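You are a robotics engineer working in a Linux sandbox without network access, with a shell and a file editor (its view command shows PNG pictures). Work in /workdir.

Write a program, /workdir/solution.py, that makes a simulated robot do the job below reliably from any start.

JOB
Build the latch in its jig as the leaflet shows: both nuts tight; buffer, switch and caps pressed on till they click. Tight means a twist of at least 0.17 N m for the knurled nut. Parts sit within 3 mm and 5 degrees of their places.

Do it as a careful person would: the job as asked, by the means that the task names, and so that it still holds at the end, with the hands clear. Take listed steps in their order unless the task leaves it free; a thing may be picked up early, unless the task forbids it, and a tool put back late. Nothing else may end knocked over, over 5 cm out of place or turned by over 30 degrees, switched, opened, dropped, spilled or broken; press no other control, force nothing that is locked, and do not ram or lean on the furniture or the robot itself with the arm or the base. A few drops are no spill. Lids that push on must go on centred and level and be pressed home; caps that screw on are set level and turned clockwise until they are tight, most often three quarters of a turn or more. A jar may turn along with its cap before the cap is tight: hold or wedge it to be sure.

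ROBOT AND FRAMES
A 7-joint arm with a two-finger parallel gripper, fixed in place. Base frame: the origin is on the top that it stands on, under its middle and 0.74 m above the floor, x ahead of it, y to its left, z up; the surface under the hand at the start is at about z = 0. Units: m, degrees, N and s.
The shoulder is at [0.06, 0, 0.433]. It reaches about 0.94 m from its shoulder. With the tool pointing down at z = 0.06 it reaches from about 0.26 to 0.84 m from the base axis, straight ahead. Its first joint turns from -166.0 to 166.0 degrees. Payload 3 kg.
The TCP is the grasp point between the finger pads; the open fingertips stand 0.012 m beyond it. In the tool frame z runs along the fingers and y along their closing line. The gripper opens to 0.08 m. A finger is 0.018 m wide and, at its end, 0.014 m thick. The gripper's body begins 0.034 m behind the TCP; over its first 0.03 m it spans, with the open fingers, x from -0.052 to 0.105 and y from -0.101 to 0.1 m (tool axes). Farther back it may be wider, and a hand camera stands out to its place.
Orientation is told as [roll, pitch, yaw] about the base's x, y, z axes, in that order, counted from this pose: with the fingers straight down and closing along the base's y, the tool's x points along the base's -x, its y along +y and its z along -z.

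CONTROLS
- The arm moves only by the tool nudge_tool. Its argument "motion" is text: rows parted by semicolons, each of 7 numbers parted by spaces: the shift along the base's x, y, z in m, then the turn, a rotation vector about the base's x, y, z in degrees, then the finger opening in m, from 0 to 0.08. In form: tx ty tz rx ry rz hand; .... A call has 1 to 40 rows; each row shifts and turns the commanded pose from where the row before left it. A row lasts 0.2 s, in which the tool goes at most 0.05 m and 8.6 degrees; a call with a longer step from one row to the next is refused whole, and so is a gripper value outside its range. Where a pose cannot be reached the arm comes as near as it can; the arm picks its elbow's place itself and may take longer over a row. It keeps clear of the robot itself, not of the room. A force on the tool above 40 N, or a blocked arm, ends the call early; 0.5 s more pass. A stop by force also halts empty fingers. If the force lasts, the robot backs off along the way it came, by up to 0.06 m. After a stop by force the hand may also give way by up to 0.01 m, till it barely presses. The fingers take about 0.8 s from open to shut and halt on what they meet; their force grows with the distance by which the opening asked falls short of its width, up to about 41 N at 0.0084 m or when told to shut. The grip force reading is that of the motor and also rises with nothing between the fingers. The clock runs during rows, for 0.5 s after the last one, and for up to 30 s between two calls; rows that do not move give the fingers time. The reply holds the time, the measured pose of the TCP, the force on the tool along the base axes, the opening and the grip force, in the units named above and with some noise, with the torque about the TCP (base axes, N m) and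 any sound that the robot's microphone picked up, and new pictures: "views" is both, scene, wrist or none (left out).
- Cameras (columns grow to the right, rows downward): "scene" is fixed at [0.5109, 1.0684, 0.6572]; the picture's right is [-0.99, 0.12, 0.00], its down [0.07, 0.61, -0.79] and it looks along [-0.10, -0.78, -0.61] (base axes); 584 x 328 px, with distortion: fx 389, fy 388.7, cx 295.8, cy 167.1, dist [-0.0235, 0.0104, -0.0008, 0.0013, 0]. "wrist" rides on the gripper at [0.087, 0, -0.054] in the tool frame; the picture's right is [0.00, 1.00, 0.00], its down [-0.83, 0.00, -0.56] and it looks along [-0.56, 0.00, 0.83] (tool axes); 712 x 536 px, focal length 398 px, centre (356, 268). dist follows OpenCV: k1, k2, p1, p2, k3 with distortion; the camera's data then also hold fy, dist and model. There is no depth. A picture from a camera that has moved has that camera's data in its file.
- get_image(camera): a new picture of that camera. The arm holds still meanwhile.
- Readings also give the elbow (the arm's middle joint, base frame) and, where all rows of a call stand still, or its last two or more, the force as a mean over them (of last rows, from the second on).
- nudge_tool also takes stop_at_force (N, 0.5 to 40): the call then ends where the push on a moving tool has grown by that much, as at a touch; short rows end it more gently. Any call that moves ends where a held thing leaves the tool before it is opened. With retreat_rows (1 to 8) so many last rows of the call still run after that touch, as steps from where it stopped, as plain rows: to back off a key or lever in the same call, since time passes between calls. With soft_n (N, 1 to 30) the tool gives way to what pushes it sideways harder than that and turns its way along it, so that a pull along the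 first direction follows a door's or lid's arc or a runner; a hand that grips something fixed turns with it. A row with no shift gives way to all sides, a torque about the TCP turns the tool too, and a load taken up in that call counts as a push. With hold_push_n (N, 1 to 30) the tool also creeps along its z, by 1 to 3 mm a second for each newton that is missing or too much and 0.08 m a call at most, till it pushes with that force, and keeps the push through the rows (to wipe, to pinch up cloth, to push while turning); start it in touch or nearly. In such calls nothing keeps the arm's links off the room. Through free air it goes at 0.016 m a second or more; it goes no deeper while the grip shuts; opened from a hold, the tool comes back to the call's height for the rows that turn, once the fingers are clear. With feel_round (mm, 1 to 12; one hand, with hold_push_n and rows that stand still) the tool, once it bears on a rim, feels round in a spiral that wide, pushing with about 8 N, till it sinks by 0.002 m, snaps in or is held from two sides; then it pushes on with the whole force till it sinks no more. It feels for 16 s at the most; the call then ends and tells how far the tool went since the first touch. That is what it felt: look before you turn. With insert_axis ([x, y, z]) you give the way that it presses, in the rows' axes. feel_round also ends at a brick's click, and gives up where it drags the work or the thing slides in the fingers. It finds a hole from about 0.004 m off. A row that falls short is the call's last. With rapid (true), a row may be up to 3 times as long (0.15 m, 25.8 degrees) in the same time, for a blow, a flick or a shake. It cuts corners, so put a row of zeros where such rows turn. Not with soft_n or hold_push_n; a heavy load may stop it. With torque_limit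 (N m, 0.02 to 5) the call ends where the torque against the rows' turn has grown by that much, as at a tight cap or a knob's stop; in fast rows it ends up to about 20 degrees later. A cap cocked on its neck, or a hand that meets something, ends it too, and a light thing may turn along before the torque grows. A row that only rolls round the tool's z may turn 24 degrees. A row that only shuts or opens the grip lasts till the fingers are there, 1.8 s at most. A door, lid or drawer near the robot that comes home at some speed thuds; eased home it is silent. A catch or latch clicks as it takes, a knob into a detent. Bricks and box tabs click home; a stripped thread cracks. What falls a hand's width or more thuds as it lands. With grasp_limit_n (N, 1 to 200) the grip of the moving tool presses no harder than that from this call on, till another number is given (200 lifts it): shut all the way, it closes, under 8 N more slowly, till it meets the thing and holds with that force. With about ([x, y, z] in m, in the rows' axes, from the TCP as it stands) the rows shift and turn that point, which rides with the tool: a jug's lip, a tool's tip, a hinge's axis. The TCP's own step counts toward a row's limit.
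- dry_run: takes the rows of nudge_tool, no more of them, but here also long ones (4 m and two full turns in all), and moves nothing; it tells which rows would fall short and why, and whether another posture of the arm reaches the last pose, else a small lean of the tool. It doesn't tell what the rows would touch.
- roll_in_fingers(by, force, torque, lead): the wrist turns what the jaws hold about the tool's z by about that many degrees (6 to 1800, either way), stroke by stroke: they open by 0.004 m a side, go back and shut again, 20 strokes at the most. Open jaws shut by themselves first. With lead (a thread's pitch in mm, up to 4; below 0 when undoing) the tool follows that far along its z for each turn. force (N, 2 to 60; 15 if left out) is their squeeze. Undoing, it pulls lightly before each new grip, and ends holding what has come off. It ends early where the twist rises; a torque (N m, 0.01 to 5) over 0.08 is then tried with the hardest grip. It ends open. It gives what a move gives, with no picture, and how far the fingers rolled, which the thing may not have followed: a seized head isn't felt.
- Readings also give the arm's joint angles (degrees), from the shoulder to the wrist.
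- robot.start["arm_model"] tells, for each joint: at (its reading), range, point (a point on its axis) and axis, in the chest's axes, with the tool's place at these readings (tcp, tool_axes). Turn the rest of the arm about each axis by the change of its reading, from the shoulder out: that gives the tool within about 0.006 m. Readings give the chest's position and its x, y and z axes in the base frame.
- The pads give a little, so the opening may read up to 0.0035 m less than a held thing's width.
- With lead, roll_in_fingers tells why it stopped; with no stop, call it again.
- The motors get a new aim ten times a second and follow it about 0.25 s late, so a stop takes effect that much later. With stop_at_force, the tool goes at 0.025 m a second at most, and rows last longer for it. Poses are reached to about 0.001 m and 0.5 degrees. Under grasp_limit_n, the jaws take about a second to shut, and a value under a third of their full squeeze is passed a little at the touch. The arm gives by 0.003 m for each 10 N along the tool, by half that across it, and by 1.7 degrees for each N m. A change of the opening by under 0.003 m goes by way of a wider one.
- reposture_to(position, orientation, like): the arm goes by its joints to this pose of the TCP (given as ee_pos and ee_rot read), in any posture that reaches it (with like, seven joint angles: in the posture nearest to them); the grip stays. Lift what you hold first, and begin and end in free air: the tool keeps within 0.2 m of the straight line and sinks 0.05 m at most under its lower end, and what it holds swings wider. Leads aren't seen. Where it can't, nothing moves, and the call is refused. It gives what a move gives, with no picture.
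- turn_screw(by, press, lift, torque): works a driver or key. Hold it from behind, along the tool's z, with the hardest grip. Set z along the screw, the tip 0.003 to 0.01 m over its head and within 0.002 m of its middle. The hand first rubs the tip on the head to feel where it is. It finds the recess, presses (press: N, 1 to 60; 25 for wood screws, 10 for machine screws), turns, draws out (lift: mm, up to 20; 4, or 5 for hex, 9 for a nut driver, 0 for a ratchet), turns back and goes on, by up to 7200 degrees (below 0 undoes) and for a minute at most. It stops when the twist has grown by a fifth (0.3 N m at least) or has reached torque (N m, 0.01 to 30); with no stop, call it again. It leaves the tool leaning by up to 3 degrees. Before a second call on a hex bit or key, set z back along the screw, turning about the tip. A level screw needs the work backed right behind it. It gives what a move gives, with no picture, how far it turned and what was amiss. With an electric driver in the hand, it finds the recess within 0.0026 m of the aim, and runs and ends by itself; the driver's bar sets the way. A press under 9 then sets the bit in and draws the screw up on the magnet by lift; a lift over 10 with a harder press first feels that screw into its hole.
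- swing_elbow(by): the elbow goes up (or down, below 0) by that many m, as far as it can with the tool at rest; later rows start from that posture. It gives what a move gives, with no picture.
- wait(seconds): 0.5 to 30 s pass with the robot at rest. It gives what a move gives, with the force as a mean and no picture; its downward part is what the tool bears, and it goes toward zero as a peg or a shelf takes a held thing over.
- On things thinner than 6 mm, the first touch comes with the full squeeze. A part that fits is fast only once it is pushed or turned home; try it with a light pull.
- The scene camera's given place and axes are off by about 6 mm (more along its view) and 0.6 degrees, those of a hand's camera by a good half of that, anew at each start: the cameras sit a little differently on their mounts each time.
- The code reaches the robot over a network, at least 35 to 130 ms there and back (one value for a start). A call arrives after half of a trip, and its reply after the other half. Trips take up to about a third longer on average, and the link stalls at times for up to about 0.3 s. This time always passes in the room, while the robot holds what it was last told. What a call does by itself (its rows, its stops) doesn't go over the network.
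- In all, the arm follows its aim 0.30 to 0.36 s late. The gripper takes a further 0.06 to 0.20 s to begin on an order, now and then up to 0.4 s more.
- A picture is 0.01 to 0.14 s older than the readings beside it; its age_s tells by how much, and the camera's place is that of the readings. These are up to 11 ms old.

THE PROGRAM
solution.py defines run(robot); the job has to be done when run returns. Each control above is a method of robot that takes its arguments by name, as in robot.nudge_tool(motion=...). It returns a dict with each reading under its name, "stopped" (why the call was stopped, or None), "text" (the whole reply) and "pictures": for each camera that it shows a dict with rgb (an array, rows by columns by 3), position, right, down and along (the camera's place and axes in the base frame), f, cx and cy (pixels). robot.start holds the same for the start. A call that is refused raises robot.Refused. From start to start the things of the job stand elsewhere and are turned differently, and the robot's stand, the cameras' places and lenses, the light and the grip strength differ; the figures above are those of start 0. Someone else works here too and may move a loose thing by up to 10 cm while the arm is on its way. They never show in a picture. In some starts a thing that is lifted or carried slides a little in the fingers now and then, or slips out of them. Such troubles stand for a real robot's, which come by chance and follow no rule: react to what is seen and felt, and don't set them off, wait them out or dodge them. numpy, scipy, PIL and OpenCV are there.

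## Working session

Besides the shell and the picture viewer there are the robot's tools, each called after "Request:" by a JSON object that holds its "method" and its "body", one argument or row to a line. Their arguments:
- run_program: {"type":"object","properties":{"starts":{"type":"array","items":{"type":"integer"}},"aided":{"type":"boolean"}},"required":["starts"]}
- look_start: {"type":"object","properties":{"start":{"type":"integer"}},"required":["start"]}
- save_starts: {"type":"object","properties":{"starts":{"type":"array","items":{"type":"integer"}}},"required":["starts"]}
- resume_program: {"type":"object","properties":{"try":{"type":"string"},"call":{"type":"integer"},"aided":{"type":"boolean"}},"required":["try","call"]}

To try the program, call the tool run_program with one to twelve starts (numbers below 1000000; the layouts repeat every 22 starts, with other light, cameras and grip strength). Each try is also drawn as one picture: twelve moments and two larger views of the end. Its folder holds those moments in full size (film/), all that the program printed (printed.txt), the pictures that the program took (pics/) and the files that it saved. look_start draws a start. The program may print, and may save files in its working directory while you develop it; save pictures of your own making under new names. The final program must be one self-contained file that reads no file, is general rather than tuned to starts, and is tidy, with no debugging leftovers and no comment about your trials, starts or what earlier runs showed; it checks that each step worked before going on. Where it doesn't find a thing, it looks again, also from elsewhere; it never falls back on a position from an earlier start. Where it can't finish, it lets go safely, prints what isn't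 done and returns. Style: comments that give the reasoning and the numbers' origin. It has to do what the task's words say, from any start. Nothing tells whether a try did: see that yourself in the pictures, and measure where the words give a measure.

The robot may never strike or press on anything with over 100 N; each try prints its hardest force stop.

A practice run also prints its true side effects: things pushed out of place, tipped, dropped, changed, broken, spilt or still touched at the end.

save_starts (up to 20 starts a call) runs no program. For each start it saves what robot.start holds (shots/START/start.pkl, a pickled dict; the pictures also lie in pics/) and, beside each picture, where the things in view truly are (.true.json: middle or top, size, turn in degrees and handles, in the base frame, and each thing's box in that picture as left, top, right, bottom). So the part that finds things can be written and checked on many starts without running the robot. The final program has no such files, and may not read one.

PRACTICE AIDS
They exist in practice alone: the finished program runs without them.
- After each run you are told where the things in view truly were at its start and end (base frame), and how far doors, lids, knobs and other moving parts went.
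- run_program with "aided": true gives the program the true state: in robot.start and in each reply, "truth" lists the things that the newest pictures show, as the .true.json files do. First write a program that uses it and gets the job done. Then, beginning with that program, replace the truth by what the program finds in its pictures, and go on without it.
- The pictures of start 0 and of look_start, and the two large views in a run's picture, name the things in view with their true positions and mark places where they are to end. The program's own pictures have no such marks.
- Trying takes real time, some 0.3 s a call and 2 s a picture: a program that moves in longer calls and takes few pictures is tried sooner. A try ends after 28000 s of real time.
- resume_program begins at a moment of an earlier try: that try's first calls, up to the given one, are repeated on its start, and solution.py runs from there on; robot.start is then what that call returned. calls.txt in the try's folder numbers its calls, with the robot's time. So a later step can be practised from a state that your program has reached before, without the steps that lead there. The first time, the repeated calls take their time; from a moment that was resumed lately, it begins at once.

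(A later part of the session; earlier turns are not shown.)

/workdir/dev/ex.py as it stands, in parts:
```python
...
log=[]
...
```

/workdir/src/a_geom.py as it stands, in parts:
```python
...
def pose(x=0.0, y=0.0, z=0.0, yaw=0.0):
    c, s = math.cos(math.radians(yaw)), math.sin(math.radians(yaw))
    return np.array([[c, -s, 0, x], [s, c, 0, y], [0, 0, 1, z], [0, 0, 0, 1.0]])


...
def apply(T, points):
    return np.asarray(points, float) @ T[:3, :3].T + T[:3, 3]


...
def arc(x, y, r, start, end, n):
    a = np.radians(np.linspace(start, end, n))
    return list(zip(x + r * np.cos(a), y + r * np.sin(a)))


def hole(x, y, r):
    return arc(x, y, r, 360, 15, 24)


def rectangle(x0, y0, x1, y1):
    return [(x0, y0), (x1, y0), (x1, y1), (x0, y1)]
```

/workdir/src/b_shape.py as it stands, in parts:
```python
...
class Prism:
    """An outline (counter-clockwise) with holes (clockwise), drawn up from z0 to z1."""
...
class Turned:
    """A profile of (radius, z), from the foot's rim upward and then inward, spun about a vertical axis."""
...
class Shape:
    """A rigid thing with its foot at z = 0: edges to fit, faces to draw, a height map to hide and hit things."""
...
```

View /tmp/a4.png

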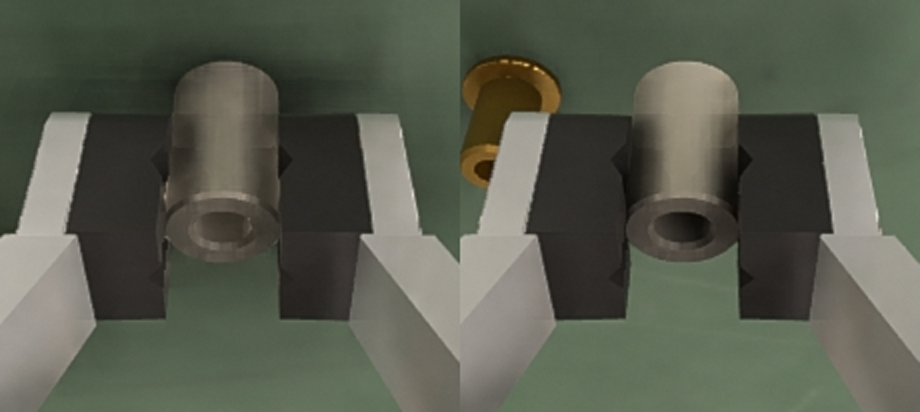

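```bash
cd /workdir; cat > src/c_kit.py <<'EOF'
# ---------------------------------------------------------------------------------------------
# The kit. Sizes are measured from calibrated close views of the parts, to about 0.2 mm.
# The jig's frame is the leaflet's "from above" picture: x to the right, y away from the label,
# origin on the bench under the jig's middle. A part's own frame is parallel to it when assembled.
# ---------------------------------------------------------------------------------------------

DECK = 20.0                                    # top of the jig
SHEET = 2.5                                    # thickness of both plates and of the lever
DOWELS = [(-45.8, 19.2), (57.5, 15.1)]         # locate the back plate on the jig
STRIKER = (-4.2, -12.0)
STUDS = [(-61.9, 9.1), (60.6, -13.1)]
PIVOTS = [(-28.45, 2.05), (30.3, 6.1)]
BUFFER_PIN = (-4.1, 17.1)
SWITCH_PINS = [(-62.4, -17.3), (-50.25, -17.3)]
PAWL_PIN = (-13.25, -16.15)                    # from the pawl's pivot
LEVER_ANGLE = 50.6                             # the line from the pawl's pin through its pivot
LABEL = (-45.4, -50.6, 45.4, -37.5)


def pin(x, y, r, z0, z1, chamfer):
    return Turned(x, y, (r, z0), (r, z1 - chamfer), (r - chamfer, z1), (0, z1))


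def tube(r, bore, height):
    return Turned(0, 0, (r, 0), (r, height), (bore, height), (bore, 0))


def along_lever(points):
    return [tuple(p[:2]) for p in apply(pose(yaw=LEVER_ANGLE), [(x, y, 0) for x, y in points])]


PLATE = (arc(67.4, -23, 6, -90, 0, 4) + arc(67.4, 23, 6, 0, 90, 4) + arc(-67.4, 23, 6, 90, 180, 4)
         + arc(-67.4, -23, 6, 180, 270, 4) + [(-16.2, -29), (-11.1, -21)] + arc(*STRIKER, 6.9, 180, 0, 9)
         + [(2.7, -21), (7.8, -29)])
CLAW = [(-13.7, -0.1), (-11.7, -9.2), (-2.9, -18.8), (6.5, -26.1), (16.4, -29.1), (36.4, -29.1), (38.3, -26.1),
        (38.3, -20.6), (22.2, -20.6), (19.0, -18.3), (17.7, -14.0), (19.0, -9.9), (22.1, -7.6), (33.4, -7.5),
        (35.1, -5.2), (32.3, 0.8), (18.1, 5.9), (8.9, 12.0), (0.0, 14.0), (-9.0, 9.8)]
PAWL = arc(0, 0, 11.8, 0, 160, 10) + [(-18.4, -13.4), (-27.1, -13.4), (-27.2, -16.7), (-22.3, -21.9),
                                      (-11.6, -21.8), (9.0, -8.2), (16.0, -9.8), (17.7, -4.1)]
LEVER = along_lever(arc(-20.9, 0, 6.2, 98, 262, 9) + arc(0, 0, 9.2, 262, 273, 2)
                    + arc(40.6, 0, 7.0, 273, 447, 9) + arc(0, 0, 9.2, 87, 98, 2))

JIG = Shape(Prism(0, DECK, rectangle(-105.7, -52.2, 105.7, 52.2)), pin(*STRIKER, 5.0, DECK, 37.2, 1.6),
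            *[pin(*p, 4.0, DECK, 29.2, 1.7) for p in DOWELS],
            *[pin(x, y, 7.0, DECK, 26.0, 0.5) for x in (-94, 94) for y in (-39, 39)],
            marks=[Prism(DECK + 0.45, DECK + 0.5, rectangle(*LABEL))], step=1.5)

# The leaflet is an A3 card (420 mm wide) that leans back on a prop; its frame lies in the middle
# of its lower edge, with y towards the prop.
LEAFLET_WIDTH, LEAFLET_HEIGHT, LEAFLET_LEAN, LEAFLET_DEPTH = 420.0, 268.0, 25.0, 195.0


class Grip:
    """Where the pads take a part, in its own frame."""

    def __init__(self, x, y, angle, width, tip):
        self.place = np.array([x, y, 0.0])
        self.angle = angle       # of the closing line; None on something round
        self.width = width
        self.tip = tip           # height of the fingertips over the part's foot


class Kind:
    def __init__(self, name, count, colour, period, shape, grips, spare_grips=()):
        self.name, self.count, self.colour, self.shape = name, count, colour, shape
        self.period = period                   # degrees after which it looks the same; 0 if round
        self.grips = list(grips)               # leave room for the fingers in the latch
        self.spare_grips = list(spare_grips)   # only for moving it to a better spot on the bench


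BACK = Kind("back plate", 1, "black", 360, Shape(
    Prism(0, SHEET, PLATE, *[hole(*p, 4.8) for p in DOWELS]), Prism(SHEET, 20.5, rectangle(-36.1, 26.5, 46, 29)),
    *[pin(*p, 2.95, SHEET, 37.4, 1.0) for p in STUDS],
    pin(*PIVOTS[0], 3.0, SHEET, 34.6, 1.2), pin(*PIVOTS[1], 3.0, SHEET, 37.2, 1.2),
    *[pin(*p, 2.4, SHEET, 10.6, 1.0) for p in SWITCH_PINS + [BUFFER_PIN]], step=1.3),
    [Grip(12, 27.75, 90, SHEET, 4)],
    [Grip(*p, None, 6, 15) for p in PIVOTS])
SWITCH = Kind("sensor switch", 1, "blue", 180, Shape(Prism(0, 15.9, rectangle(-12, -6.3, 12, 6.3)), step=0.7),
              [Grip(0, 0, 0, 24, 4), Grip(0, 0, 90, 12.6, 4)])
BUFFER = Kind("rubber buffer", 1, "red", 0, Shape(Turned(0, 0, (7, 0), (7, 12.7), (5.5, 15.1), (0, 15.1)), step=0.7),
              [Grip(0, 0, None, 14, 3)])
BUSH = Kind("flanged bush", 2, "brass", 0, Shape(
    Turned(0, 0, (10, 0), (10, 1.5), (6.5, 1.5), (6.5, 18.7), (5.7, 19.6), (3.35, 19.6), (3.35, 0)), step=0.7),
    [Grip(0, 0, None, 13, 7)])
FORK = Kind("forked claw", 1, "grey", 360, Shape(Prism(0, 9, CLAW, hole(0, 0, 7.2))), [])
CATCH = Kind("pawl", 1, "brass", 360, Shape(Prism(0, 9, PAWL, hole(0, 0, 7.2)), pin(*PAWL_PIN, 2.45, 9, 27.3, 1.0)),
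             [Grip(*PAWL_PIN, None, 5, 11)])
SPRING = Kind("coil spring", 2, "brass", 0, Shape(tube(9.5, 7.2, 8.7), step=0.7), [Grip(0, 0, None, 19, 1.5)])
SLEEVE = Kind("spacer sleeve", 2, "grey", 0, Shape(tube(7, 3.4, 19.6), step=0.7), [Grip(0, 0, None, 14, 7)])
COVER = Kind("cover plate", 1, "grey", 360, Shape(
    Prism(0, SHEET, PLATE, *[hole(*p, 4.0) for p in STUDS + PIVOTS], hole(17.05, -10.05, 5.9)),
    Prism(SHEET, 20.5, rectangle(-22.2, 26.5, 18, 29)), step=1.3),
    [Grip(-2, 27.75, 90, SHEET, 4)], [Grip(-2, 27.75, 0, 40, 4)])
NUT = Kind("knurled nut", 2, "grey", 0, Shape(
    Turned(0, 0, (8, 0), (8, 5), (12.1, 5), (12.1, 15), (3.55, 15), (3.55, 0)), step=0.8),
    [Grip(0, 0, None, 24.5, 4)])
RELEASE = Kind("release lever", 1, "red", 360, Shape(
    Prism(0, SHEET, LEVER, hole(0, 0, 3.9), hole(*PAWL_PIN, 3.5)),
    Prism(SHEET, 20.6, along_lever(rectangle(30, -1.3, 45, 1.3)))),
    [Grip(*along_lever([(37.5, 0)])[0], LEVER_ANGLE + 90, SHEET, 4)],
    [Grip(*along_lever([(37.5, 0)])[0], LEVER_ANGLE, 15, 4)])
CAP = Kind("push cap", 2, "orange", 0, Shape(Turned(0, 0, (8, 0), (8, 11.6), (6, 14.5), (0, 14.5)), step=0.7),
           [Grip(0, 0, None, 16, 3)])
KINDS = [BACK, SWITCH, BUFFER, BUSH, FORK, CATCH, SPRING, SLEEVE, COVER, NUT, RELEASE, CAP]
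EOF
cat > dev/load.py <<'EOF'
import glob,pickle,json,time,sys
for _f in sorted(glob.glob('/workdir/src/*.py')): exec(compile(open(_f).read(),_f,'exec'))
np.set_printoptions(precision=2,suppress=True,linewidth=170)
BYNAME={k.name:k for k in KINDS}
def truepose(t):
    k=BYNAME[t['name']];m=k.shape.middle
    return pose(t['centre'][0]*1000,t['centre'][1]*1000,0,t['yaw'])@pose(-m[0],-m[1],0)
def truth(i):
    d={}
    for c in ('scene','wrist'):
        for t in json.load(open(f'/workdir/shots/{i%22}/pics/000_{c}.true.json'))['things']:
            if t['name'] in BYNAME: d[(t['name'],tuple(t['centre']))]=t
    return list(d.values())
EOF
cat > /tmp/t.py <<'EOF'
exec(open('/workdir/dev/load.py').read())
import collections
S=collections.defaultdict(list);W=[]
for i in range(22):
    p=pickle.load(open(f'/workdir/shots/{i}/start.pkl','rb'))['pictures']['wrist'];im=cv2.GaussianBlur(p['rgb'].astype(np.float32),(0,0),0.8)+4
    lg=np.log(im);u=lg[...,0]-lg[...,1];v=lg[...,2]-lg[...,1];g=(u<-0.15)&(v<0.03)&(v>u-0.1)&(im[...,1]>35)
    b=np.median(im[g],0);u-=np.log(b[0]/b[1]);v-=np.log(b[2]/b[1]);L=np.log(im.sum(2)/b.sum())
    W.append([*b,np.log(b[0]/b[1]),np.log(b[2]/b[1]),*np.percentile(u[g],[2,98]),*np.percentile(v[g],[2,98]),*np.percentile(L[g],[2,98])])
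    for t in json.load(open(f'/workdir/shots/{i}/pics/000_wrist.true.json'))['things']:
        if 'box' not in t or t['name'] not in BYNAME: continue
        x0,y0,x1,y1=t['box']
        if y1>370 or min(x0,y0)<2 or x1>710: continue
        s=np.s_[y0:y1,x0:x1];m=cv2.erode(((np.hypot(u[s],v[s])>0.2)).astype(np.uint8),np.ones((3,3)))>0
        if m.sum()>8: S[t['name']].append([np.median(a[s][m]) for a in (u,v,L)]+[np.median(np.degrees(np.arctan2(v[s][m]-0.15,u[s][m]-0.3)))])
print('bench',np.min(W,0),np.max(W,0),sep='\n')
for k,a in S.items(): print('%-14s'%k,len(a),np.min(a,0),np.median(a,0),np.max(a,0))
for k in KINDS: print(k.name,k.shape.high-k.shape.low,len(k.shape.points),len(k.shape.faces))
EOF
time python3 /tmp/t.py
```

```text
bench
[52.04 60.61 60.77 -0.26 -0.25 -0.06  0.   -0.08  0.   -0.95  0.03]
[114.12 139.01 112.34  -0.15   0.    -0.     0.04  -0.     0.03  -0.03   0.29]
knurled nut    16 [  0.18   0.15  -0.   155.43] [  0.19   0.17   0.37 170.22] [  0.21   0.19   0.86 175.59]
coil spring    20 [  0.33  -0.92  -0.38 -87.6 ] [  0.35  -0.75  -0.   -86.56] [  0.39  -0.53   0.22 -85.55]
flanged bush   30 [  0.34  -0.79  -0.58 -86.51] [  0.4   -0.55  -0.26 -82.68] [  0.49  -0.46   0.35 -78.97]
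spacer sleeve  23 [   0.2    -0.2     0.22 -160.8 ] [   0.21    0.1     0.48 -147.98] [  0.29   0.12   0.88 -91.73]
sensor switch  13 [ -0.27   0.64  -0.46 130.73] [ -0.19   0.67  -0.02 134.69] [ -0.13   0.72   0.13 137.93]
push cap       11 [  0.76  -0.96  -0.11 -62.32] [  0.86  -0.65   0.03 -56.15] [  0.94  -0.46   0.31 -54.36]
forked claw    8 [   0.19    0.15   -0.09 -175.37] [  0.19   0.17   0.31 167.93] [  0.2    0.19   0.61 176.97]
cover plate    3 [  0.18   0.17   0.31 163.17] [  0.18   0.19   0.38 163.63] [  0.18   0.19   0.42 169.02]
release lever  5 [ 0.74  0.02 -0.31 -8.28] [ 1.11  0.06 -0.02 -5.97] [ 1.25  0.12  0.14 -4.11]
rubber buffer  11 [  1.19  -0.3   -0.72 -29.27] [ 1.32  0.01 -0.31 -8.09] [ 1.35  0.03  0.2  -6.94]
back plate     3 [  0.21   0.19  -0.87 151.94] [  0.21   0.19  -0.75 154.94] [  0.21   0.19  -0.61 158.22]
pawl           4 [  0.3   -0.42  -0.06 -89.98] [  0.31  -0.39   0.04 -88.56] [  0.32  -0.35   0.39 -88.34]
back plate [146.8  58.   37.4] 5490 419
sensor switch [24.  12.6 15.9] 296 5
rubber buffer [14.  14.  15.1] 931 48
flanged bush [20.  20.  19.6] 1379 96
forked claw [52.  43.1  9. ] 574 45
pawl [44.9 33.7 27.3] 1166 91
coil spring [19.  19.   8.7] 732 48
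spacer sleeve [14.  14.  19.6] 1196 48
cover plate [146.8  58.   20.5] 1098 155
knurled nut [24.2 24.2 15. ] 1020 80
release lever [52.1 60.7 20.6] 594 76
push cap [16.  16.  14.5] 918 48
real	0m1.007s
user	0m0.975s
sys	0m0.145s
```

```bash
cd /workdir; ls; ls src dev runs; cat src/a_geom.py src/b_shape.py
```

```text
dev
pics
runs
shots
solution.py
src
start0
dev:
ba.py
base.py
cal0.npy
ex.py
kin.py
load.py
meas.py
shapefit.py

runs:
003_start10
004_start0
005_start0
006_start0
007_start8
008_start8
009_start0

src:
a_geom.py
b_shape.py
c_kit.py
import math

import cv2
import numpy as np
from scipy.spatial.transform import Rotation

# Lengths are millimetres and angles degrees throughout; only the calls to the robot use metres.
# A pose is a 4 x 4 matrix.


def pose(x=0.0, y=0.0, z=0.0, yaw=0.0):
    c, s = math.cos(math.radians(yaw)), math.sin(math.radians(yaw))
    return np.array([[c, -s, 0, x], [s, c, 0, y], [0, 0, 1, z], [0, 0, 0, 1.0]])


def screw(shift=(0, 0, 0), turn=(0, 0, 0)):
    """The pose with this origin and this rotation vector."""
    T = np.eye(4)
    T[:3, :3] = cv2.Rodrigues(np.radians(np.asarray(turn, float)))[0]
    T[:3, 3] = shift
    return T


def inv(T):
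    U = np.eye(4)
    U[:3, :3] = T[:3, :3].T
    U[:3, 3] = -T[:3, :3].T @ T[:3, 3]
    return U


def apply(T, points):
    return np.asarray(points, float) @ T[:3, :3].T + T[:3, 3]


def shifted(T, x=0.0, y=0.0, z=0.0):
    return pose(x, y, z) @ T


def turn_between(A, B):
    """Rotation vector, in the outer frame's axes, that turns pose A into pose B."""
    return Rotation.from_matrix(B[:3, :3] @ A[:3, :3].T).as_rotvec(degrees=True)


def yaw_of(T):
    return math.degrees(math.atan2(T[1, 0] - T[0, 1], T[0, 0] + T[1, 1]))


def lean_of(T):
    return math.degrees(math.acos(np.clip(T[2, 2], -1, 1)))


def wrap(angle, period=360.0):
    return (angle + period / 2) % period - period / 2


def unit(v):
    v = np.asarray(v, float)
    return v / (np.linalg.norm(v, axis=-1, keepdims=True) + 1e-12)


def heading(angle):
    return np.array([math.cos(math.radians(angle)), math.sin(math.radians(angle)), 0.0])


def arc(x, y, r, start, end, n):
    a = np.radians(np.linspace(start, end, n))
    return list(zip(x + r * np.cos(a), y + r * np.sin(a)))


def hole(x, y, r):
    return arc(x, y, r, 360, 15, 24)


def rectangle(x0, y0, x1, y1):
    return [(x0, y0), (x1, y0), (x1, y1), (x0, y1)]
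# ---------------------------------------------------------------------------------------------
# Shapes
# ---------------------------------------------------------------------------------------------

def edge_rows(points, tangent, normal_a, normal_b):
    """Edge samples: place, direction and the normals of the two faces that meet there."""
    return np.hstack([np.broadcast_to(np.asarray(v, float), points.shape)
                      for v in (points, tangent, normal_a, normal_b)])


class Prism:
    """An outline (counter-clockwise) with holes (clockwise), drawn up from z0 to z1."""

    def __init__(self, z0, z1, *loops):
        self.z0, self.z1 = z0, z1
        self.loops = [np.array(loop, float) for loop in loops]

    def edges(self, step):
        rows = []
        for loop in self.loops:
            sides = np.roll(loop, -1, 0) - loop
            along = np.c_[unit(sides), np.zeros(len(loop))]
            out = np.cross(along, (0, 0, 1))
            for i, (corner, side) in enumerate(zip(loop, sides)):
                n = max(1, round(np.linalg.norm(side) / step))
                xy = corner + side * (np.arange(n)[:, None] + 0.5) / n
                rows.append(edge_rows(np.c_[xy, np.full(n, self.z1)], along[i], (0, 0, 1), out[i]))
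                rows.append(edge_rows(np.c_[xy, np.full(n, self.z0)], along[i], (0, 0, -1), out[i]))
                z = np.arange(self.z0 + step, self.z1 - step / 2, step)
                if len(z) and along[i - 1] @ out[i] > 0:
                    rows.append(edge_rows(np.c_[np.tile(corner, (len(z), 1)), z], (0, 0, 1), out[i - 1], out[i]))
        return np.vstack(rows)

    def faces(self):
        """Lists of loops that together cover the solid in any picture."""
        tops = [np.c_[loop, np.full(len(loop), self.z1)] for loop in self.loops]
        faces = [tops]
        for top in tops:
            foot = top - (0, 0, self.z1 - self.z0)
            faces += [[quad] for quad in np.stack([top, np.roll(top, 1, 0), np.roll(foot, 1, 0), foot], 1)]
        return faces

    def height(self, x, y):
        inside = np.zeros(x.shape, bool)
        for loop in self.loops:
            for (ax, ay), (bx, by) in zip(loop, np.roll(loop, -1, 0)):
                if ay != by:
                    inside ^= ((ay > y) != (by > y)) & (x < ax + (y - ay) * (bx - ax) / (by - ay))
        return inside * self.z1


class Turned:
    """A profile of (radius, z), from the foot's rim upward and then inward, spun about a vertical axis."""

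    def __init__(self, x, y, *profile):
        self.centre = np.array([x, y, 0.0])
        self.profile = np.array(profile, float)

    def ring(self, n, phase=0.0):
        a = (np.arange(n) + phase) * 2 * np.pi / n
        return np.c_[np.cos(a), np.sin(a), np.zeros(n)]

    def edges(self, step):
        up = np.array([0, 0, 1.0])
        runs = unit(np.diff(self.profile, axis=0))
        normals = [(0, -1)] + [(dz, -dr) for dr, dz in runs] + [(0, -1)]
        rows = []
        for (r, z), a, b in zip(self.profile, normals, normals[1:]):
            if r > 0:
                out = self.ring(max(12, round(2 * np.pi * r / step)))
                rows.append(edge_rows(self.centre + r * out + z * up, np.cross(up, out),
                                      a[0] * out + a[1] * up, b[0] * out + b[1] * up))
        out, before, after = self.ring(36), self.ring(36, -0.5), self.ring(36, 0.5)
        for (r0, z0), (r1, z1), (dr, dz) in zip(self.profile, self.profile[1:], runs):
            n = int((z1 - z0) / step)
            for s in (np.arange(n) + 0.5) / max(n, 1):
                rows.append(edge_rows(self.centre + (r0 + s * (r1 - r0)) * out + (z0 + s * (z1 - z0)) * up,
                                      dr * out + dz * up, dz * before - dr * up, dz * after - dr * up))
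        return np.vstack(rows)

    def faces(self):
        rings = [self.centre + r * self.ring(16) + (0, 0, z) for r, z in self.profile]
        return [[quad] for a, b in zip(rings, rings[1:])
                for quad in np.stack([a, np.roll(a, 1, 0), np.roll(b, 1, 0), b], 1)]

    def height(self, x, y):
        r = np.hypot(x - self.centre[0], y - self.centre[1])
        top = np.zeros(r.shape)
        for (r0, z0), (r1, z1) in zip(self.profile, self.profile[1:]):
            if r1 < r0:
                top = np.maximum(top, ((r <= r0) & (r >= r1)) * (z0 + (r - r0) * (z1 - z0) / (r1 - r0)))
        return top


class Shape:
    """A rigid thing with its foot at z = 0: edges to fit, faces to draw, a height map to hide and hit things."""
    CELL = 0.25

    def __init__(self, *solids, step=1.0, marks=()):
        self.solids = solids
        rows = np.vstack([solid.edges(step) for solid in solids + tuple(marks)])
        self.points, self.tangent, self.normal_a, self.normal_b = np.hsplit(rows, 4)
        self.sharp = (self.normal_a * self.normal_b).sum(1) < 0.75
        self.low, self.high = self.points.min(0), self.points.max(0)
        self.middle = (self.low + self.high) / 2
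        self.radius = np.linalg.norm((self.points - self.middle)[:, :2], axis=1).max()
        self.corner = self.low[:2] - 1
        x, y = np.meshgrid(*[np.arange(a, b + 1, self.CELL) for a, b in zip(self.corner, self.high)])
        self.top = np.max([solid.height(x, y) for solid in solids], axis=0).astype(np.float32)
        faces = [face for solid in solids for face in solid.faces()]
        self.vertices = np.vstack([loop for face in faces for loop in face])
        ends = iter(np.cumsum([len(loop) for face in faces for loop in face]))
        self.faces = [[slice(end - len(loop), end) for loop, end in zip(face, ends)] for face in faces]

    def contains(self, points):
        ij = np.rint((points[..., :2] - self.corner) / self.CELL).astype(int)
        i = np.clip(ij[..., 0], 0, self.top.shape[1] - 1)
        j = np.clip(ij[..., 1], 0, self.top.shape[0] - 1)
        return (points[..., 2] > 0) & (points[..., 2] < self.top[j, i])

    def hides(self, points, eye):
        """Which of these points (own frame) the shape hides from the eye."""
        way = unit(eye - points)
        way[np.abs(way) < 1e-6] = 1e-6
        a, b = (self.low - points) / way, (self.high - points) / way
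        enter, leave = np.maximum(np.minimum(a, b).max(1), 0), np.maximum(a, b).min(1)
        hidden = np.zeros(len(points), bool)
        k = np.flatnonzero(leave > enter)
        if len(k):
            t = enter[k, None] + (leave - enter)[k, None] * np.linspace(0, 1, 40)
            hidden[k] = self.contains(points[k, None] + way[k, None] * t[..., None]).any(1)
        return hidden

    def seen_edges(self, eye):
        """Indices of the edge samples that show from the eye (own frame), and which are outlines."""
        sight = eye - self.points
        a, b = (self.normal_a * sight).sum(1) > 0, (self.normal_b * sight).sum(1) > 0
        k = np.flatnonzero((a != b) | (a & self.sharp))
        # Lift the samples off the surface so that the height map's cells do not hide them.
        lifted = self.points[k] + 0.45 * unit(self.normal_a[k] + self.normal_b[k]) + 0.3 * unit(sight[k])
        k = k[~self.hides(lifted, eye)]
        return k, (a != b)[k]
```

```bash
cd /workdir; cat src/c_kit.py; cat dev/load.py dev/kin.py dev/ex.py dev/meas.py dev/ba.py
```

```text
# ---------------------------------------------------------------------------------------------
# The kit. Sizes are measured from calibrated close views of the parts, to about 0.2 mm.
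# The jig's frame is the leaflet's "from above" picture: x to the right, y away from the label,
# origin on the bench under the jig's middle. A part's own frame is parallel to it when assembled.
# ---------------------------------------------------------------------------------------------

DECK = 20.0                                    # top of the jig
SHEET = 2.5                                    # thickness of both plates and of the lever
DOWELS = [(-45.8, 19.2), (57.5, 15.1)]         # locate the back plate on the jig
STRIKER = (-4.2, -12.0)
STUDS = [(-61.9, 9.1), (60.6, -13.1)]
PIVOTS = [(-28.45, 2.05), (30.3, 6.1)]
BUFFER_PIN = (-4.1, 17.1)
SWITCH_PINS = [(-62.4, -17.3), (-50.25, -17.3)]
PAWL_PIN = (-13.25, -16.15)                    # from the pawl's pivot
LEVER_ANGLE = 50.6                             # the line from the pawl's pin through its pivot
LABEL = (-45.4, -50.6, 45.4, -37.5)


def pin(x, y, r, z0, z1, chamfer):
    return Turned(x, y, (r, z0), (r, z1 - chamfer), (r - chamfer, z1), (0, z1))


def tube(r, bore, height):
    return Turned(0, 0, (r, 0), (r, height), (bore, height), (bore, 0))


def along_lever(points):
    return [tuple(p[:2]) for p in apply(pose(yaw=LEVER_ANGLE), [(x, y, 0) for x, y in points])]


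PLATE = (arc(67.4, -23, 6, -90, 0, 4) + arc(67.4, 23, 6, 0, 90, 4) + arc(-67.4, 23, 6, 90, 180, 4)
         + arc(-67.4, -23, 6, 180, 270, 4) + [(-16.2, -29), (-11.1, -21)] + arc(*STRIKER, 6.9, 180, 0, 9)
         + [(2.7, -21), (7.8, -29)])
CLAW = [(-13.7, -0.1), (-11.7, -9.2), (-2.9, -18.8), (6.5, -26.1), (16.4, -29.1), (36.4, -29.1), (38.3, -26.1),
        (38.3, -20.6), (22.2, -20.6), (19.0, -18.3), (17.7, -14.0), (19.0, -9.9), (22.1, -7.6), (33.4, -7.5),
        (35.1, -5.2), (32.3, 0.8), (18.1, 5.9), (8.9, 12.0), (0.0, 14.0), (-9.0, 9.8)]
PAWL = arc(0, 0, 11.8, 0, 160, 10) + [(-18.4, -13.4), (-27.1, -13.4), (-27.2, -16.7), (-22.3, -21.9),
                                      (-11.6, -21.8), (9.0, -8.2), (16.0, -9.8), (17.7, -4.1)]
LEVER = along_lever(arc(-20.9, 0, 6.2, 98, 262, 9) + arc(0, 0, 9.2, 262, 273, 2)
                    + arc(40.6, 0, 7.0, 273, 447, 9) + arc(0, 0, 9.2, 87, 98, 2))

JIG = Shape(Prism(0, DECK, rectangle(-105.7, -52.2, 105.7, 52.2)), pin(*STRIKER, 5.0, DECK, 37.2, 1.6),
            *[pin(*p, 4.0, DECK, 29.2, 1.7) for p in DOWELS],
            *[pin(x, y, 7.0, DECK, 26.0, 0.5) for x in (-94, 94) for y in (-39, 39)],
            marks=[Prism(DECK + 0.45, DECK + 0.5, rectangle(*LABEL))], step=1.5)

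# The leaflet is an A3 card (420 mm wide) that leans back on a prop; its frame lies in the middle
# of its lower edge, with y towards the prop.
LEAFLET_WIDTH, LEAFLET_HEIGHT, LEAFLET_LEAN, LEAFLET_DEPTH = 420.0, 268.0, 25.0, 195.0


class Grip:
    """Where the pads take a part, in its own frame."""

    def __init__(self, x, y, angle, width, tip):
        self.place = np.array([x, y, 0.0])
        self.angle = angle       # of the closing line; None on something round
        self.width = width
        self.tip = tip           # height of the fingertips over the part's foot


class Kind:
    def __init__(self, name, count, colour, period, shape, grips, spare_grips=()):
        self.name, self.count, self.colour, self.shape = name, count, colour, shape
        self.period = period                   # degrees after which it looks the same; 0 if round
        self.grips = list(grips)               # leave room for the fingers in the latch
        self.spare_grips = list(spare_grips)   # only for moving it to a better spot on the bench


BACK = Kind("back plate", 1, "black", 360, Shape(
    Prism(0, SHEET, PLATE, *[hole(*p, 4.8) for p in DOWELS]), Prism(SHEET, 20.5, rectangle(-36.1, 26.5, 46, 29)),
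    *[pin(*p, 2.95, SHEET, 37.4, 1.0) for p in STUDS],
    pin(*PIVOTS[0], 3.0, SHEET, 34.6, 1.2), pin(*PIVOTS[1], 3.0, SHEET, 37.2, 1.2),
    *[pin(*p, 2.4, SHEET, 10.6, 1.0) for p in SWITCH_PINS + [BUFFER_PIN]], step=1.3),
    [Grip(12, 27.75, 90, SHEET, 4)],
    [Grip(*p, None, 6, 15) for p in PIVOTS])
SWITCH = Kind("sensor switch", 1, "blue", 180, Shape(Prism(0, 15.9, rectangle(-12, -6.3, 12, 6.3)), step=0.7),
              [Grip(0, 0, 0, 24, 4), Grip(0, 0, 90, 12.6, 4)])
BUFFER = Kind("rubber buffer", 1, "red", 0, Shape(Turned(0, 0, (7, 0), (7, 12.7), (5.5, 15.1), (0, 15.1)), step=0.7),
              [Grip(0, 0, None, 14, 3)])
BUSH = Kind("flanged bush", 2, "brass", 0, Shape(
    Turned(0, 0, (10, 0), (10, 1.5), (6.5, 1.5), (6.5, 18.7), (5.7, 19.6), (3.35, 19.6), (3.35, 0)), step=0.7),
    [Grip(0, 0, None, 13, 7)])
FORK = Kind("forked claw", 1, "grey", 360, Shape(Prism(0, 9, CLAW, hole(0, 0, 7.2))), [])
CATCH = Kind("pawl", 1, "brass", 360, Shape(Prism(0, 9, PAWL, hole(0, 0, 7.2)), pin(*PAWL_PIN, 2.45, 9, 27.3, 1.0)),
             [Grip(*PAWL_PIN, None, 5, 11)])
SPRING = Kind("coil spring", 2, "brass", 0, Shape(tube(9.5, 7.2, 8.7), step=0.7), [Grip(0, 0, None, 19, 1.5)])
SLEEVE = Kind("spacer sleeve", 2, "grey", 0, Shape(tube(7, 3.4, 19.6), step=0.7), [Grip(0, 0, None, 14, 7)])
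COVER = Kind("cover plate", 1, "grey", 360, Shape(
    Prism(0, SHEET, PLATE, *[hole(*p, 4.0) for p in STUDS + PIVOTS], hole(17.05, -10.05, 5.9)),
    Prism(SHEET, 20.5, rectangle(-22.2, 26.5, 18, 29)), step=1.3),
    [Grip(-2, 27.75, 90, SHEET, 4)], [Grip(-2, 27.75, 0, 40, 4)])
NUT = Kind("knurled nut", 2, "grey", 0, Shape(
    Turned(0, 0, (8, 0), (8, 5), (12.1, 5), (12.1, 15), (3.55, 15), (3.55, 0)), step=0.8),
    [Grip(0, 0, None, 24.5, 4)])
RELEASE = Kind("release lever", 1, "red", 360, Shape(
    Prism(0, SHEET, LEVER, hole(0, 0, 3.9), hole(*PAWL_PIN, 3.5)),
    Prism(SHEET, 20.6, along_lever(rectangle(30, -1.3, 45, 1.3)))),
    [Grip(*along_lever([(37.5, 0)])[0], LEVER_ANGLE + 90, SHEET, 4)],
    [Grip(*along_lever([(37.5, 0)])[0], LEVER_ANGLE, 15, 4)])
CAP = Kind("push cap", 2, "orange", 0, Shape(Turned(0, 0, (8, 0), (8, 11.6), (6, 14.5), (0, 14.5)), step=0.7),
           [Grip(0, 0, None, 16, 3)])
KINDS = [BACK, SWITCH, BUFFER, BUSH, FORK, CATCH, SPRING, SLEEVE, COVER, NUT, RELEASE, CAP]
import glob,pickle,json,time,sys
for _f in sorted(glob.glob('/workdir/src/*.py')): exec(compile(open(_f).read(),_f,'exec'))
np.set_printoptions(precision=2,suppress=True,linewidth=170)
BYNAME={k.name:k for k in KINDS}
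def truepose(t):
    k=BYNAME[t['name']];m=k.shape.middle
    return pose(t['centre'][0]*1000,t['centre'][1]*1000,0,t['yaw'])@pose(-m[0],-m[1],0)
def truth(i):
    d={}
    for c in ('scene','wrist'):
        for t in json.load(open(f'/workdir/shots/{i%22}/pics/000_{c}.true.json'))['things']:
            if t['name'] in BYNAME: d[(t['name'],tuple(t['centre']))]=t
    return list(d.values())
import sys,pickle
exec(open('/workdir/src/a_geom.py').read())
class Kin:
    def __init__(s,start):
        m=start['arm_model'];s.q0=np.array(m['at']);s.rng=np.array(m['range'])
        ch=np.array(start['chest position'])*1000
        s.pt=np.array(m['point'])*1000+ch;s.ax=unit(np.array(m['axis']))
        s.T0=np.eye(4);s.T0[:3,:3]=np.array(m['tool_axes']).T;s.T0[:3,3]=np.array(m['tcp'])*1000+ch
    def fk(s,q):
        T=np.eye(4);P=[];A=[]
        for p,a,d in zip(s.pt,s.ax,q-s.q0):
            P.append(apply(T,p));A.append(T[:3,:3]@a)
            S=screw(turn=a*d);S[:3,3]=p-S[:3,:3]@p;T=T@S
        return T@s.T0,np.array(P),np.array(A)
    def ik(s,T,yawrel=None):
        az=math.degrees(math.atan2(T[1,3],T[0,3]-60))
        yaw=math.degrees(math.atan2(-T[0,1],T[1,1]))
        q=np.array([az,35,0,115,0,30,wrap(az-yaw+45)-45])
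        for it in range(40):
            F,P,A=s.fk(q)
            e=np.r_[T[:3,3]-F[:3,3],np.radians(turn_between(F,T))*300]
            J=np.vstack([np.cross(A,F[:3,3]-P).T,A.T*300]);J[:,2]=0
            d=np.degrees(J.T@np.linalg.solve(J@J.T+100*np.eye(6),e))
            q=np.clip(q+d*min(1,20/np.abs(d).max()),s.rng[:,0]+2,s.rng[:,1]-2)
            if np.linalg.norm(e)<0.2:break
        return q,np.linalg.norm(e)
DOWN=np.diag([-1.,1,-1,1])
def tool(x,y,z,yaw,pitch=0): return pose(x,y,z,yaw)@screw(turn=(0,pitch,0))@DOWN
if __name__=='__main__':
    np.set_printoptions(precision=1,suppress=True,linewidth=150)
    k=Kin(pickle.load(open('/workdir/shots/0/start.pkl','rb')))
    print(k.fk(np.array([24.9, 32.6, 7.7, 131.8, -15.5, 15.9, 80.0]))[0][:3,3],k.fk(np.array([60.7, 76.3, -55.7, 93.6, 97.2, 78.7, 37.2]))[0][:3,3])
    for x,p in [(180,0),(180,20),(180,30),(180,45),(220,0),(220,20),(260,0),(300,0),(400,0),(500,0),(700,0),(800,0),(840,0),(860,0),(860,-10),(900,-10),(900,-20),(900,-30),(950,-35)]:
        q,e=k.ik(tool(x,0,14,0,p));print(x,p,q,round(e,1),k.fk(q)[1][[3,5,6]][:,[0,2]].ravel())
import pickle
CAMP=np.array([86.7,0,-54.1]); AL=np.array([-0.562,0,0.827])
log=[]
def rpy(T): return Rotation.from_matrix((T@DOWN)[:3,:3]).as_euler('xyz',degrees=True).tolist()
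def rep(robot,K,T):
    q,e=K.ik(T)
    try: r=robot.reposture_to(position=(T[:3,3]/1000).tolist(),orientation=rpy(T),like=q.tolist())
    except robot.Refused as ex: print('refused',ex); return None
    print(np.round(T[:3,3]),round(e,1),np.round(q),r['ee_pos'],r['joint angles'],r['stopped'],r['time'])
    return r
def snap(robot,name):
    r=robot.wait(seconds=0.5); q=robot.get_image(camera='wrist')
    log.append(dict(name=name,pic=q['pictures']['wrist'],ee_pos=r['ee_pos'],ee_rot=r['ee_rot'],q=r['joint angles'],w=r['grip_width']))
def look(robot,K,name,c,d,yaw,pitch=0):
    T=tool(0,0,0,yaw,pitch);T[:3,3]=np.array(c)-T[:3,:3]@(AL*d+CAMP)
    if rep(robot,K,shifted(T,z=70)) and rep(robot,K,T): snap(robot,name); rep(robot,K,shifted(T,z=70))
import sys; sys.path.insert(0,'/workdir/dev')
from ba import *
def sample(img,xy):
    return cv2.remap(img,xy[...,0].astype(np.float32),xy[...,1].astype(np.float32),cv2.INTER_LINEAR,borderMode=cv2.BORDER_REPLICATE)
def poly_edges(P,z,n=12,trim=0.08):
    """fixed-topology samples of a closed polygon"""
    P=np.asarray(P,float);Q=np.roll(P,-1,0);s=np.linspace(trim,1-trim,n)[None,:,None]
    X=(P[:,None]*(1-s)+Q[:,None]*s).reshape(-1,2);T=np.repeat(Q-P,n,0);T/=np.linalg.norm(T,axis=1)[:,None]
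    return np.c_[X,np.full(len(X),z)],np.c_[T,np.zeros(len(T))]
def circ(x,y,r,z,n=32):
    a=np.arange(n)*2*np.pi/n
    return np.c_[x+r*np.cos(a),y+r*np.sin(a),np.full(n,z)],np.c_[-np.sin(a),np.cos(a),0*a]
def search(img,uv,nr,R):
    s=np.arange(-R-1,R+1.01,0.5)
    pr=sample(img,uv[:,None]+nr[:,None]*s[None,:,None])
    g=np.linalg.norm(pr[:,2:]-pr[:,:-2],axis=2);s=s[1:-1]
    k=np.argmax((g*np.exp(-0.5*(s/R)**2))[:,1:-1],1)+1;i=np.arange(len(k))
    a,b,c=g[i,k-1],g[i,k],g[i,k+1]
    d=s[k]+0.5*np.clip(0.5*(a-c)/np.minimum(a-2*b+c,-1e-6),-1,1)
    return d,b
def fit(views,fn,x0,Rs=(12,6,3,2,2),thr=8,cal=None,verbose=True):
    """fn(x,view index,cam position)->(X,T,keep) world mm; cal(x)->7 vector"""
    x=np.array(x0,float)
    imgs=[cv2.GaussianBlur(v['rgb'].astype(np.float32),(0,0),0.7) for v in views]
    for R in Rs:
        C=[]
        for k,v in enumerate(views):
            cp=campose(v,cal(x))[1]*1000
            X,T,keep=fn(x,k,cp);uv=proj(v,X/1000,cal(x));t=proj(v,(X+T*0.1)/1000,cal(x))-uv
            t/=np.linalg.norm(t,axis=1)[:,None]+1e-12;nr=np.c_[t[:,1],-t[:,0]]
            d,g=search(imgs[k],uv,nr,R)
            fing=(uv[:,1]>380)&((uv[:,0]<195)|(uv[:,0]>490))
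            ok=keep&(g>thr)&(uv[:,0]>4)&(uv[:,0]<707)&(uv[:,1]>4)&(uv[:,1]<531)&~fing
            C.append((ok,(uv+nr*d[:,None])[ok],nr[ok],cp))
        def res(x,split=False):
            r=[((proj(v,fn(x,k,C[k][3])[0][C[k][0]]/1000,cal(x))-C[k][1])*C[k][2]).sum(1) for k,v in enumerate(views)]
            return r if split else np.concatenate(r+[(x-x0)*1e-2])
        s=least_squares(res,x,loss='cauchy',f_scale=max(0.3,R/6),x_scale='jac');x=s.x
    r=res(x,True)
    if verbose: print('n',[len(a) for a in r],'med',np.round([np.median(np.abs(a)) if len(a) else 0 for a in r],2))
    return x
def place(X,T,p):
    R=Rot.from_euler('z',p[2],degrees=True).as_matrix();return X@R.T+[p[0],p[1],0],T@R.T
if __name__=='__main__':
    np.set_printoptions(precision=3,suppress=True,linewidth=150)
    L=pickle.load(open('/workdir/runs/005_start0/views0.pkl','rb'))
    V=[l['pic'] for l in L[:8]]
    for freef in (0,1):
        def fn(x,k,cp):
            a,b,h,l0,l1,m0,m1,lh=x[3:11]
            X,T=poly_edges([(l0,m0),(l1,m0),(l1,m1),(l0,m1)],lh,25)
            X2,T2=poly_edges([(-a,-b),(a,-b),(a,b),(-a,b)],h,30)
            X,T=place(np.r_[X,X2],np.r_[T,T2],x[:3])
            # only silhouette edges of the block
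            n=np.c_[T[:,1],-T[:,0],0*T[:,0]];keep=((cp-X)*n).sum(1)<0;keep[:100]=True
            return X,T,keep
        cal=lambda x:np.r_[x[11:14]/1000,np.radians(x[14:17]),x[17]*freef/100]
        x=fit(V,fn,[480.6,296.6,224.8,105.6,52,20,-45.5,45.5,-51,-37.5,20,3.6,0.4,-0.3,0,0,0,0],Rs=(4,3,2,2,2),cal=cal)
        print(x)
        if not freef: np.save('/workdir/dev/cal0.npy',cal(x))
    M=[];
    for l in L:
        R=Rot.from_euler('xyz',l['ee_rot'],degrees=True).as_matrix()@R0;Rc,t=campose(l['pic'])
        M.append(np.r_[R.T@(t-l['ee_pos'])*1000,np.degrees(np.arctan2(*(R.T@Rc[:,2])[[0,2]])),(R.T@Rc[:,0])*57.3])
    print(np.mean(M,0),np.std(M,0))
import sys; sys.path.insert(0,'/workdir/dev')
from base import *
from scipy.optimize import least_squares
def campose(p,x=np.zeros(6)):
    R=np.array([p['right'],p['down'],p['along']]).T
    U,_,V=np.linalg.svd(R);R=U@V
    return R@Rot.from_rotvec(x[3:6]).as_matrix(), np.array(p['position'])+R@x[:3]
def proj(p,X,x=np.zeros(7)):
    R,t=campose(p,x); c=(np.asarray(X)-t)@R
    return c[...,:2]/c[...,2:]*p['f']*(1+x[6])+[p['cx'],p['cy']]
def rect(p,c,yaw,z,half,res,x=np.zeros(7)):
    u=np.arange(-half[0],half[0]+1e-9,res);v=np.arange(half[1],-half[1]-1e-9,-res)
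    U,V=np.meshgrid(u,v);a=np.radians(yaw)
    X=np.stack([c[0]+U*np.cos(a)-V*np.sin(a),c[1]+U*np.sin(a)+V*np.cos(a),U*0+z],-1)
    m=proj(p,X,x).astype(np.float32)
    return cv2.remap(p['rgb'],m[...,0],m[...,1],cv2.INTER_CUBIC),X,m
if __name__=='__main__':
    L=pickle.load(open('/workdir/runs/005_start0/views0.pkl','rb'))
    V=[l['pic'] for l in L[:8]]
    c=[0.485,0.288];z=0.015
    ims=[rect(p,c,46,z,(0.12,0.07),0.0003) for p in V]
    sift=cv2.SIFT_create(contrastThreshold=0.02)
    g=[cv2.cvtColor(i[0],cv2.COLOR_RGB2GRAY) for i in ims]
    cv2.imwrite('/tmp/a.png',np.vstack([np.hstack([ims[2*k][0],ims[2*k+1][0]]) for k in range(4)])[...,::-1])
def grid(im,half,res,step=0.01):
    im=im.copy();h,w=im.shape[:2];o=im.copy()
    for u in np.arange(-np.floor(half[0]/step)*step,half[0],step):
        c=int(round((u+half[0])/res));cv2.line(o,(c,0),(c,h),(0,255,255),1);cv2.putText(im,'%d'%round(u*1000),(c+2,12),0,0.4,(255,255,0))
    for v in np.arange(-np.floor(half[1]/step)*step,half[1],step):
        r=int(round((half[1]-v)/res));cv2.line(o,(0,r),(w,r),(0,255,255),1);cv2.putText(im,'%d'%round(v*1000),(2,r-2),0,0.4,(255,255,0))
    return cv2.addWeighted(im,0.75,o,0.25,0)
```

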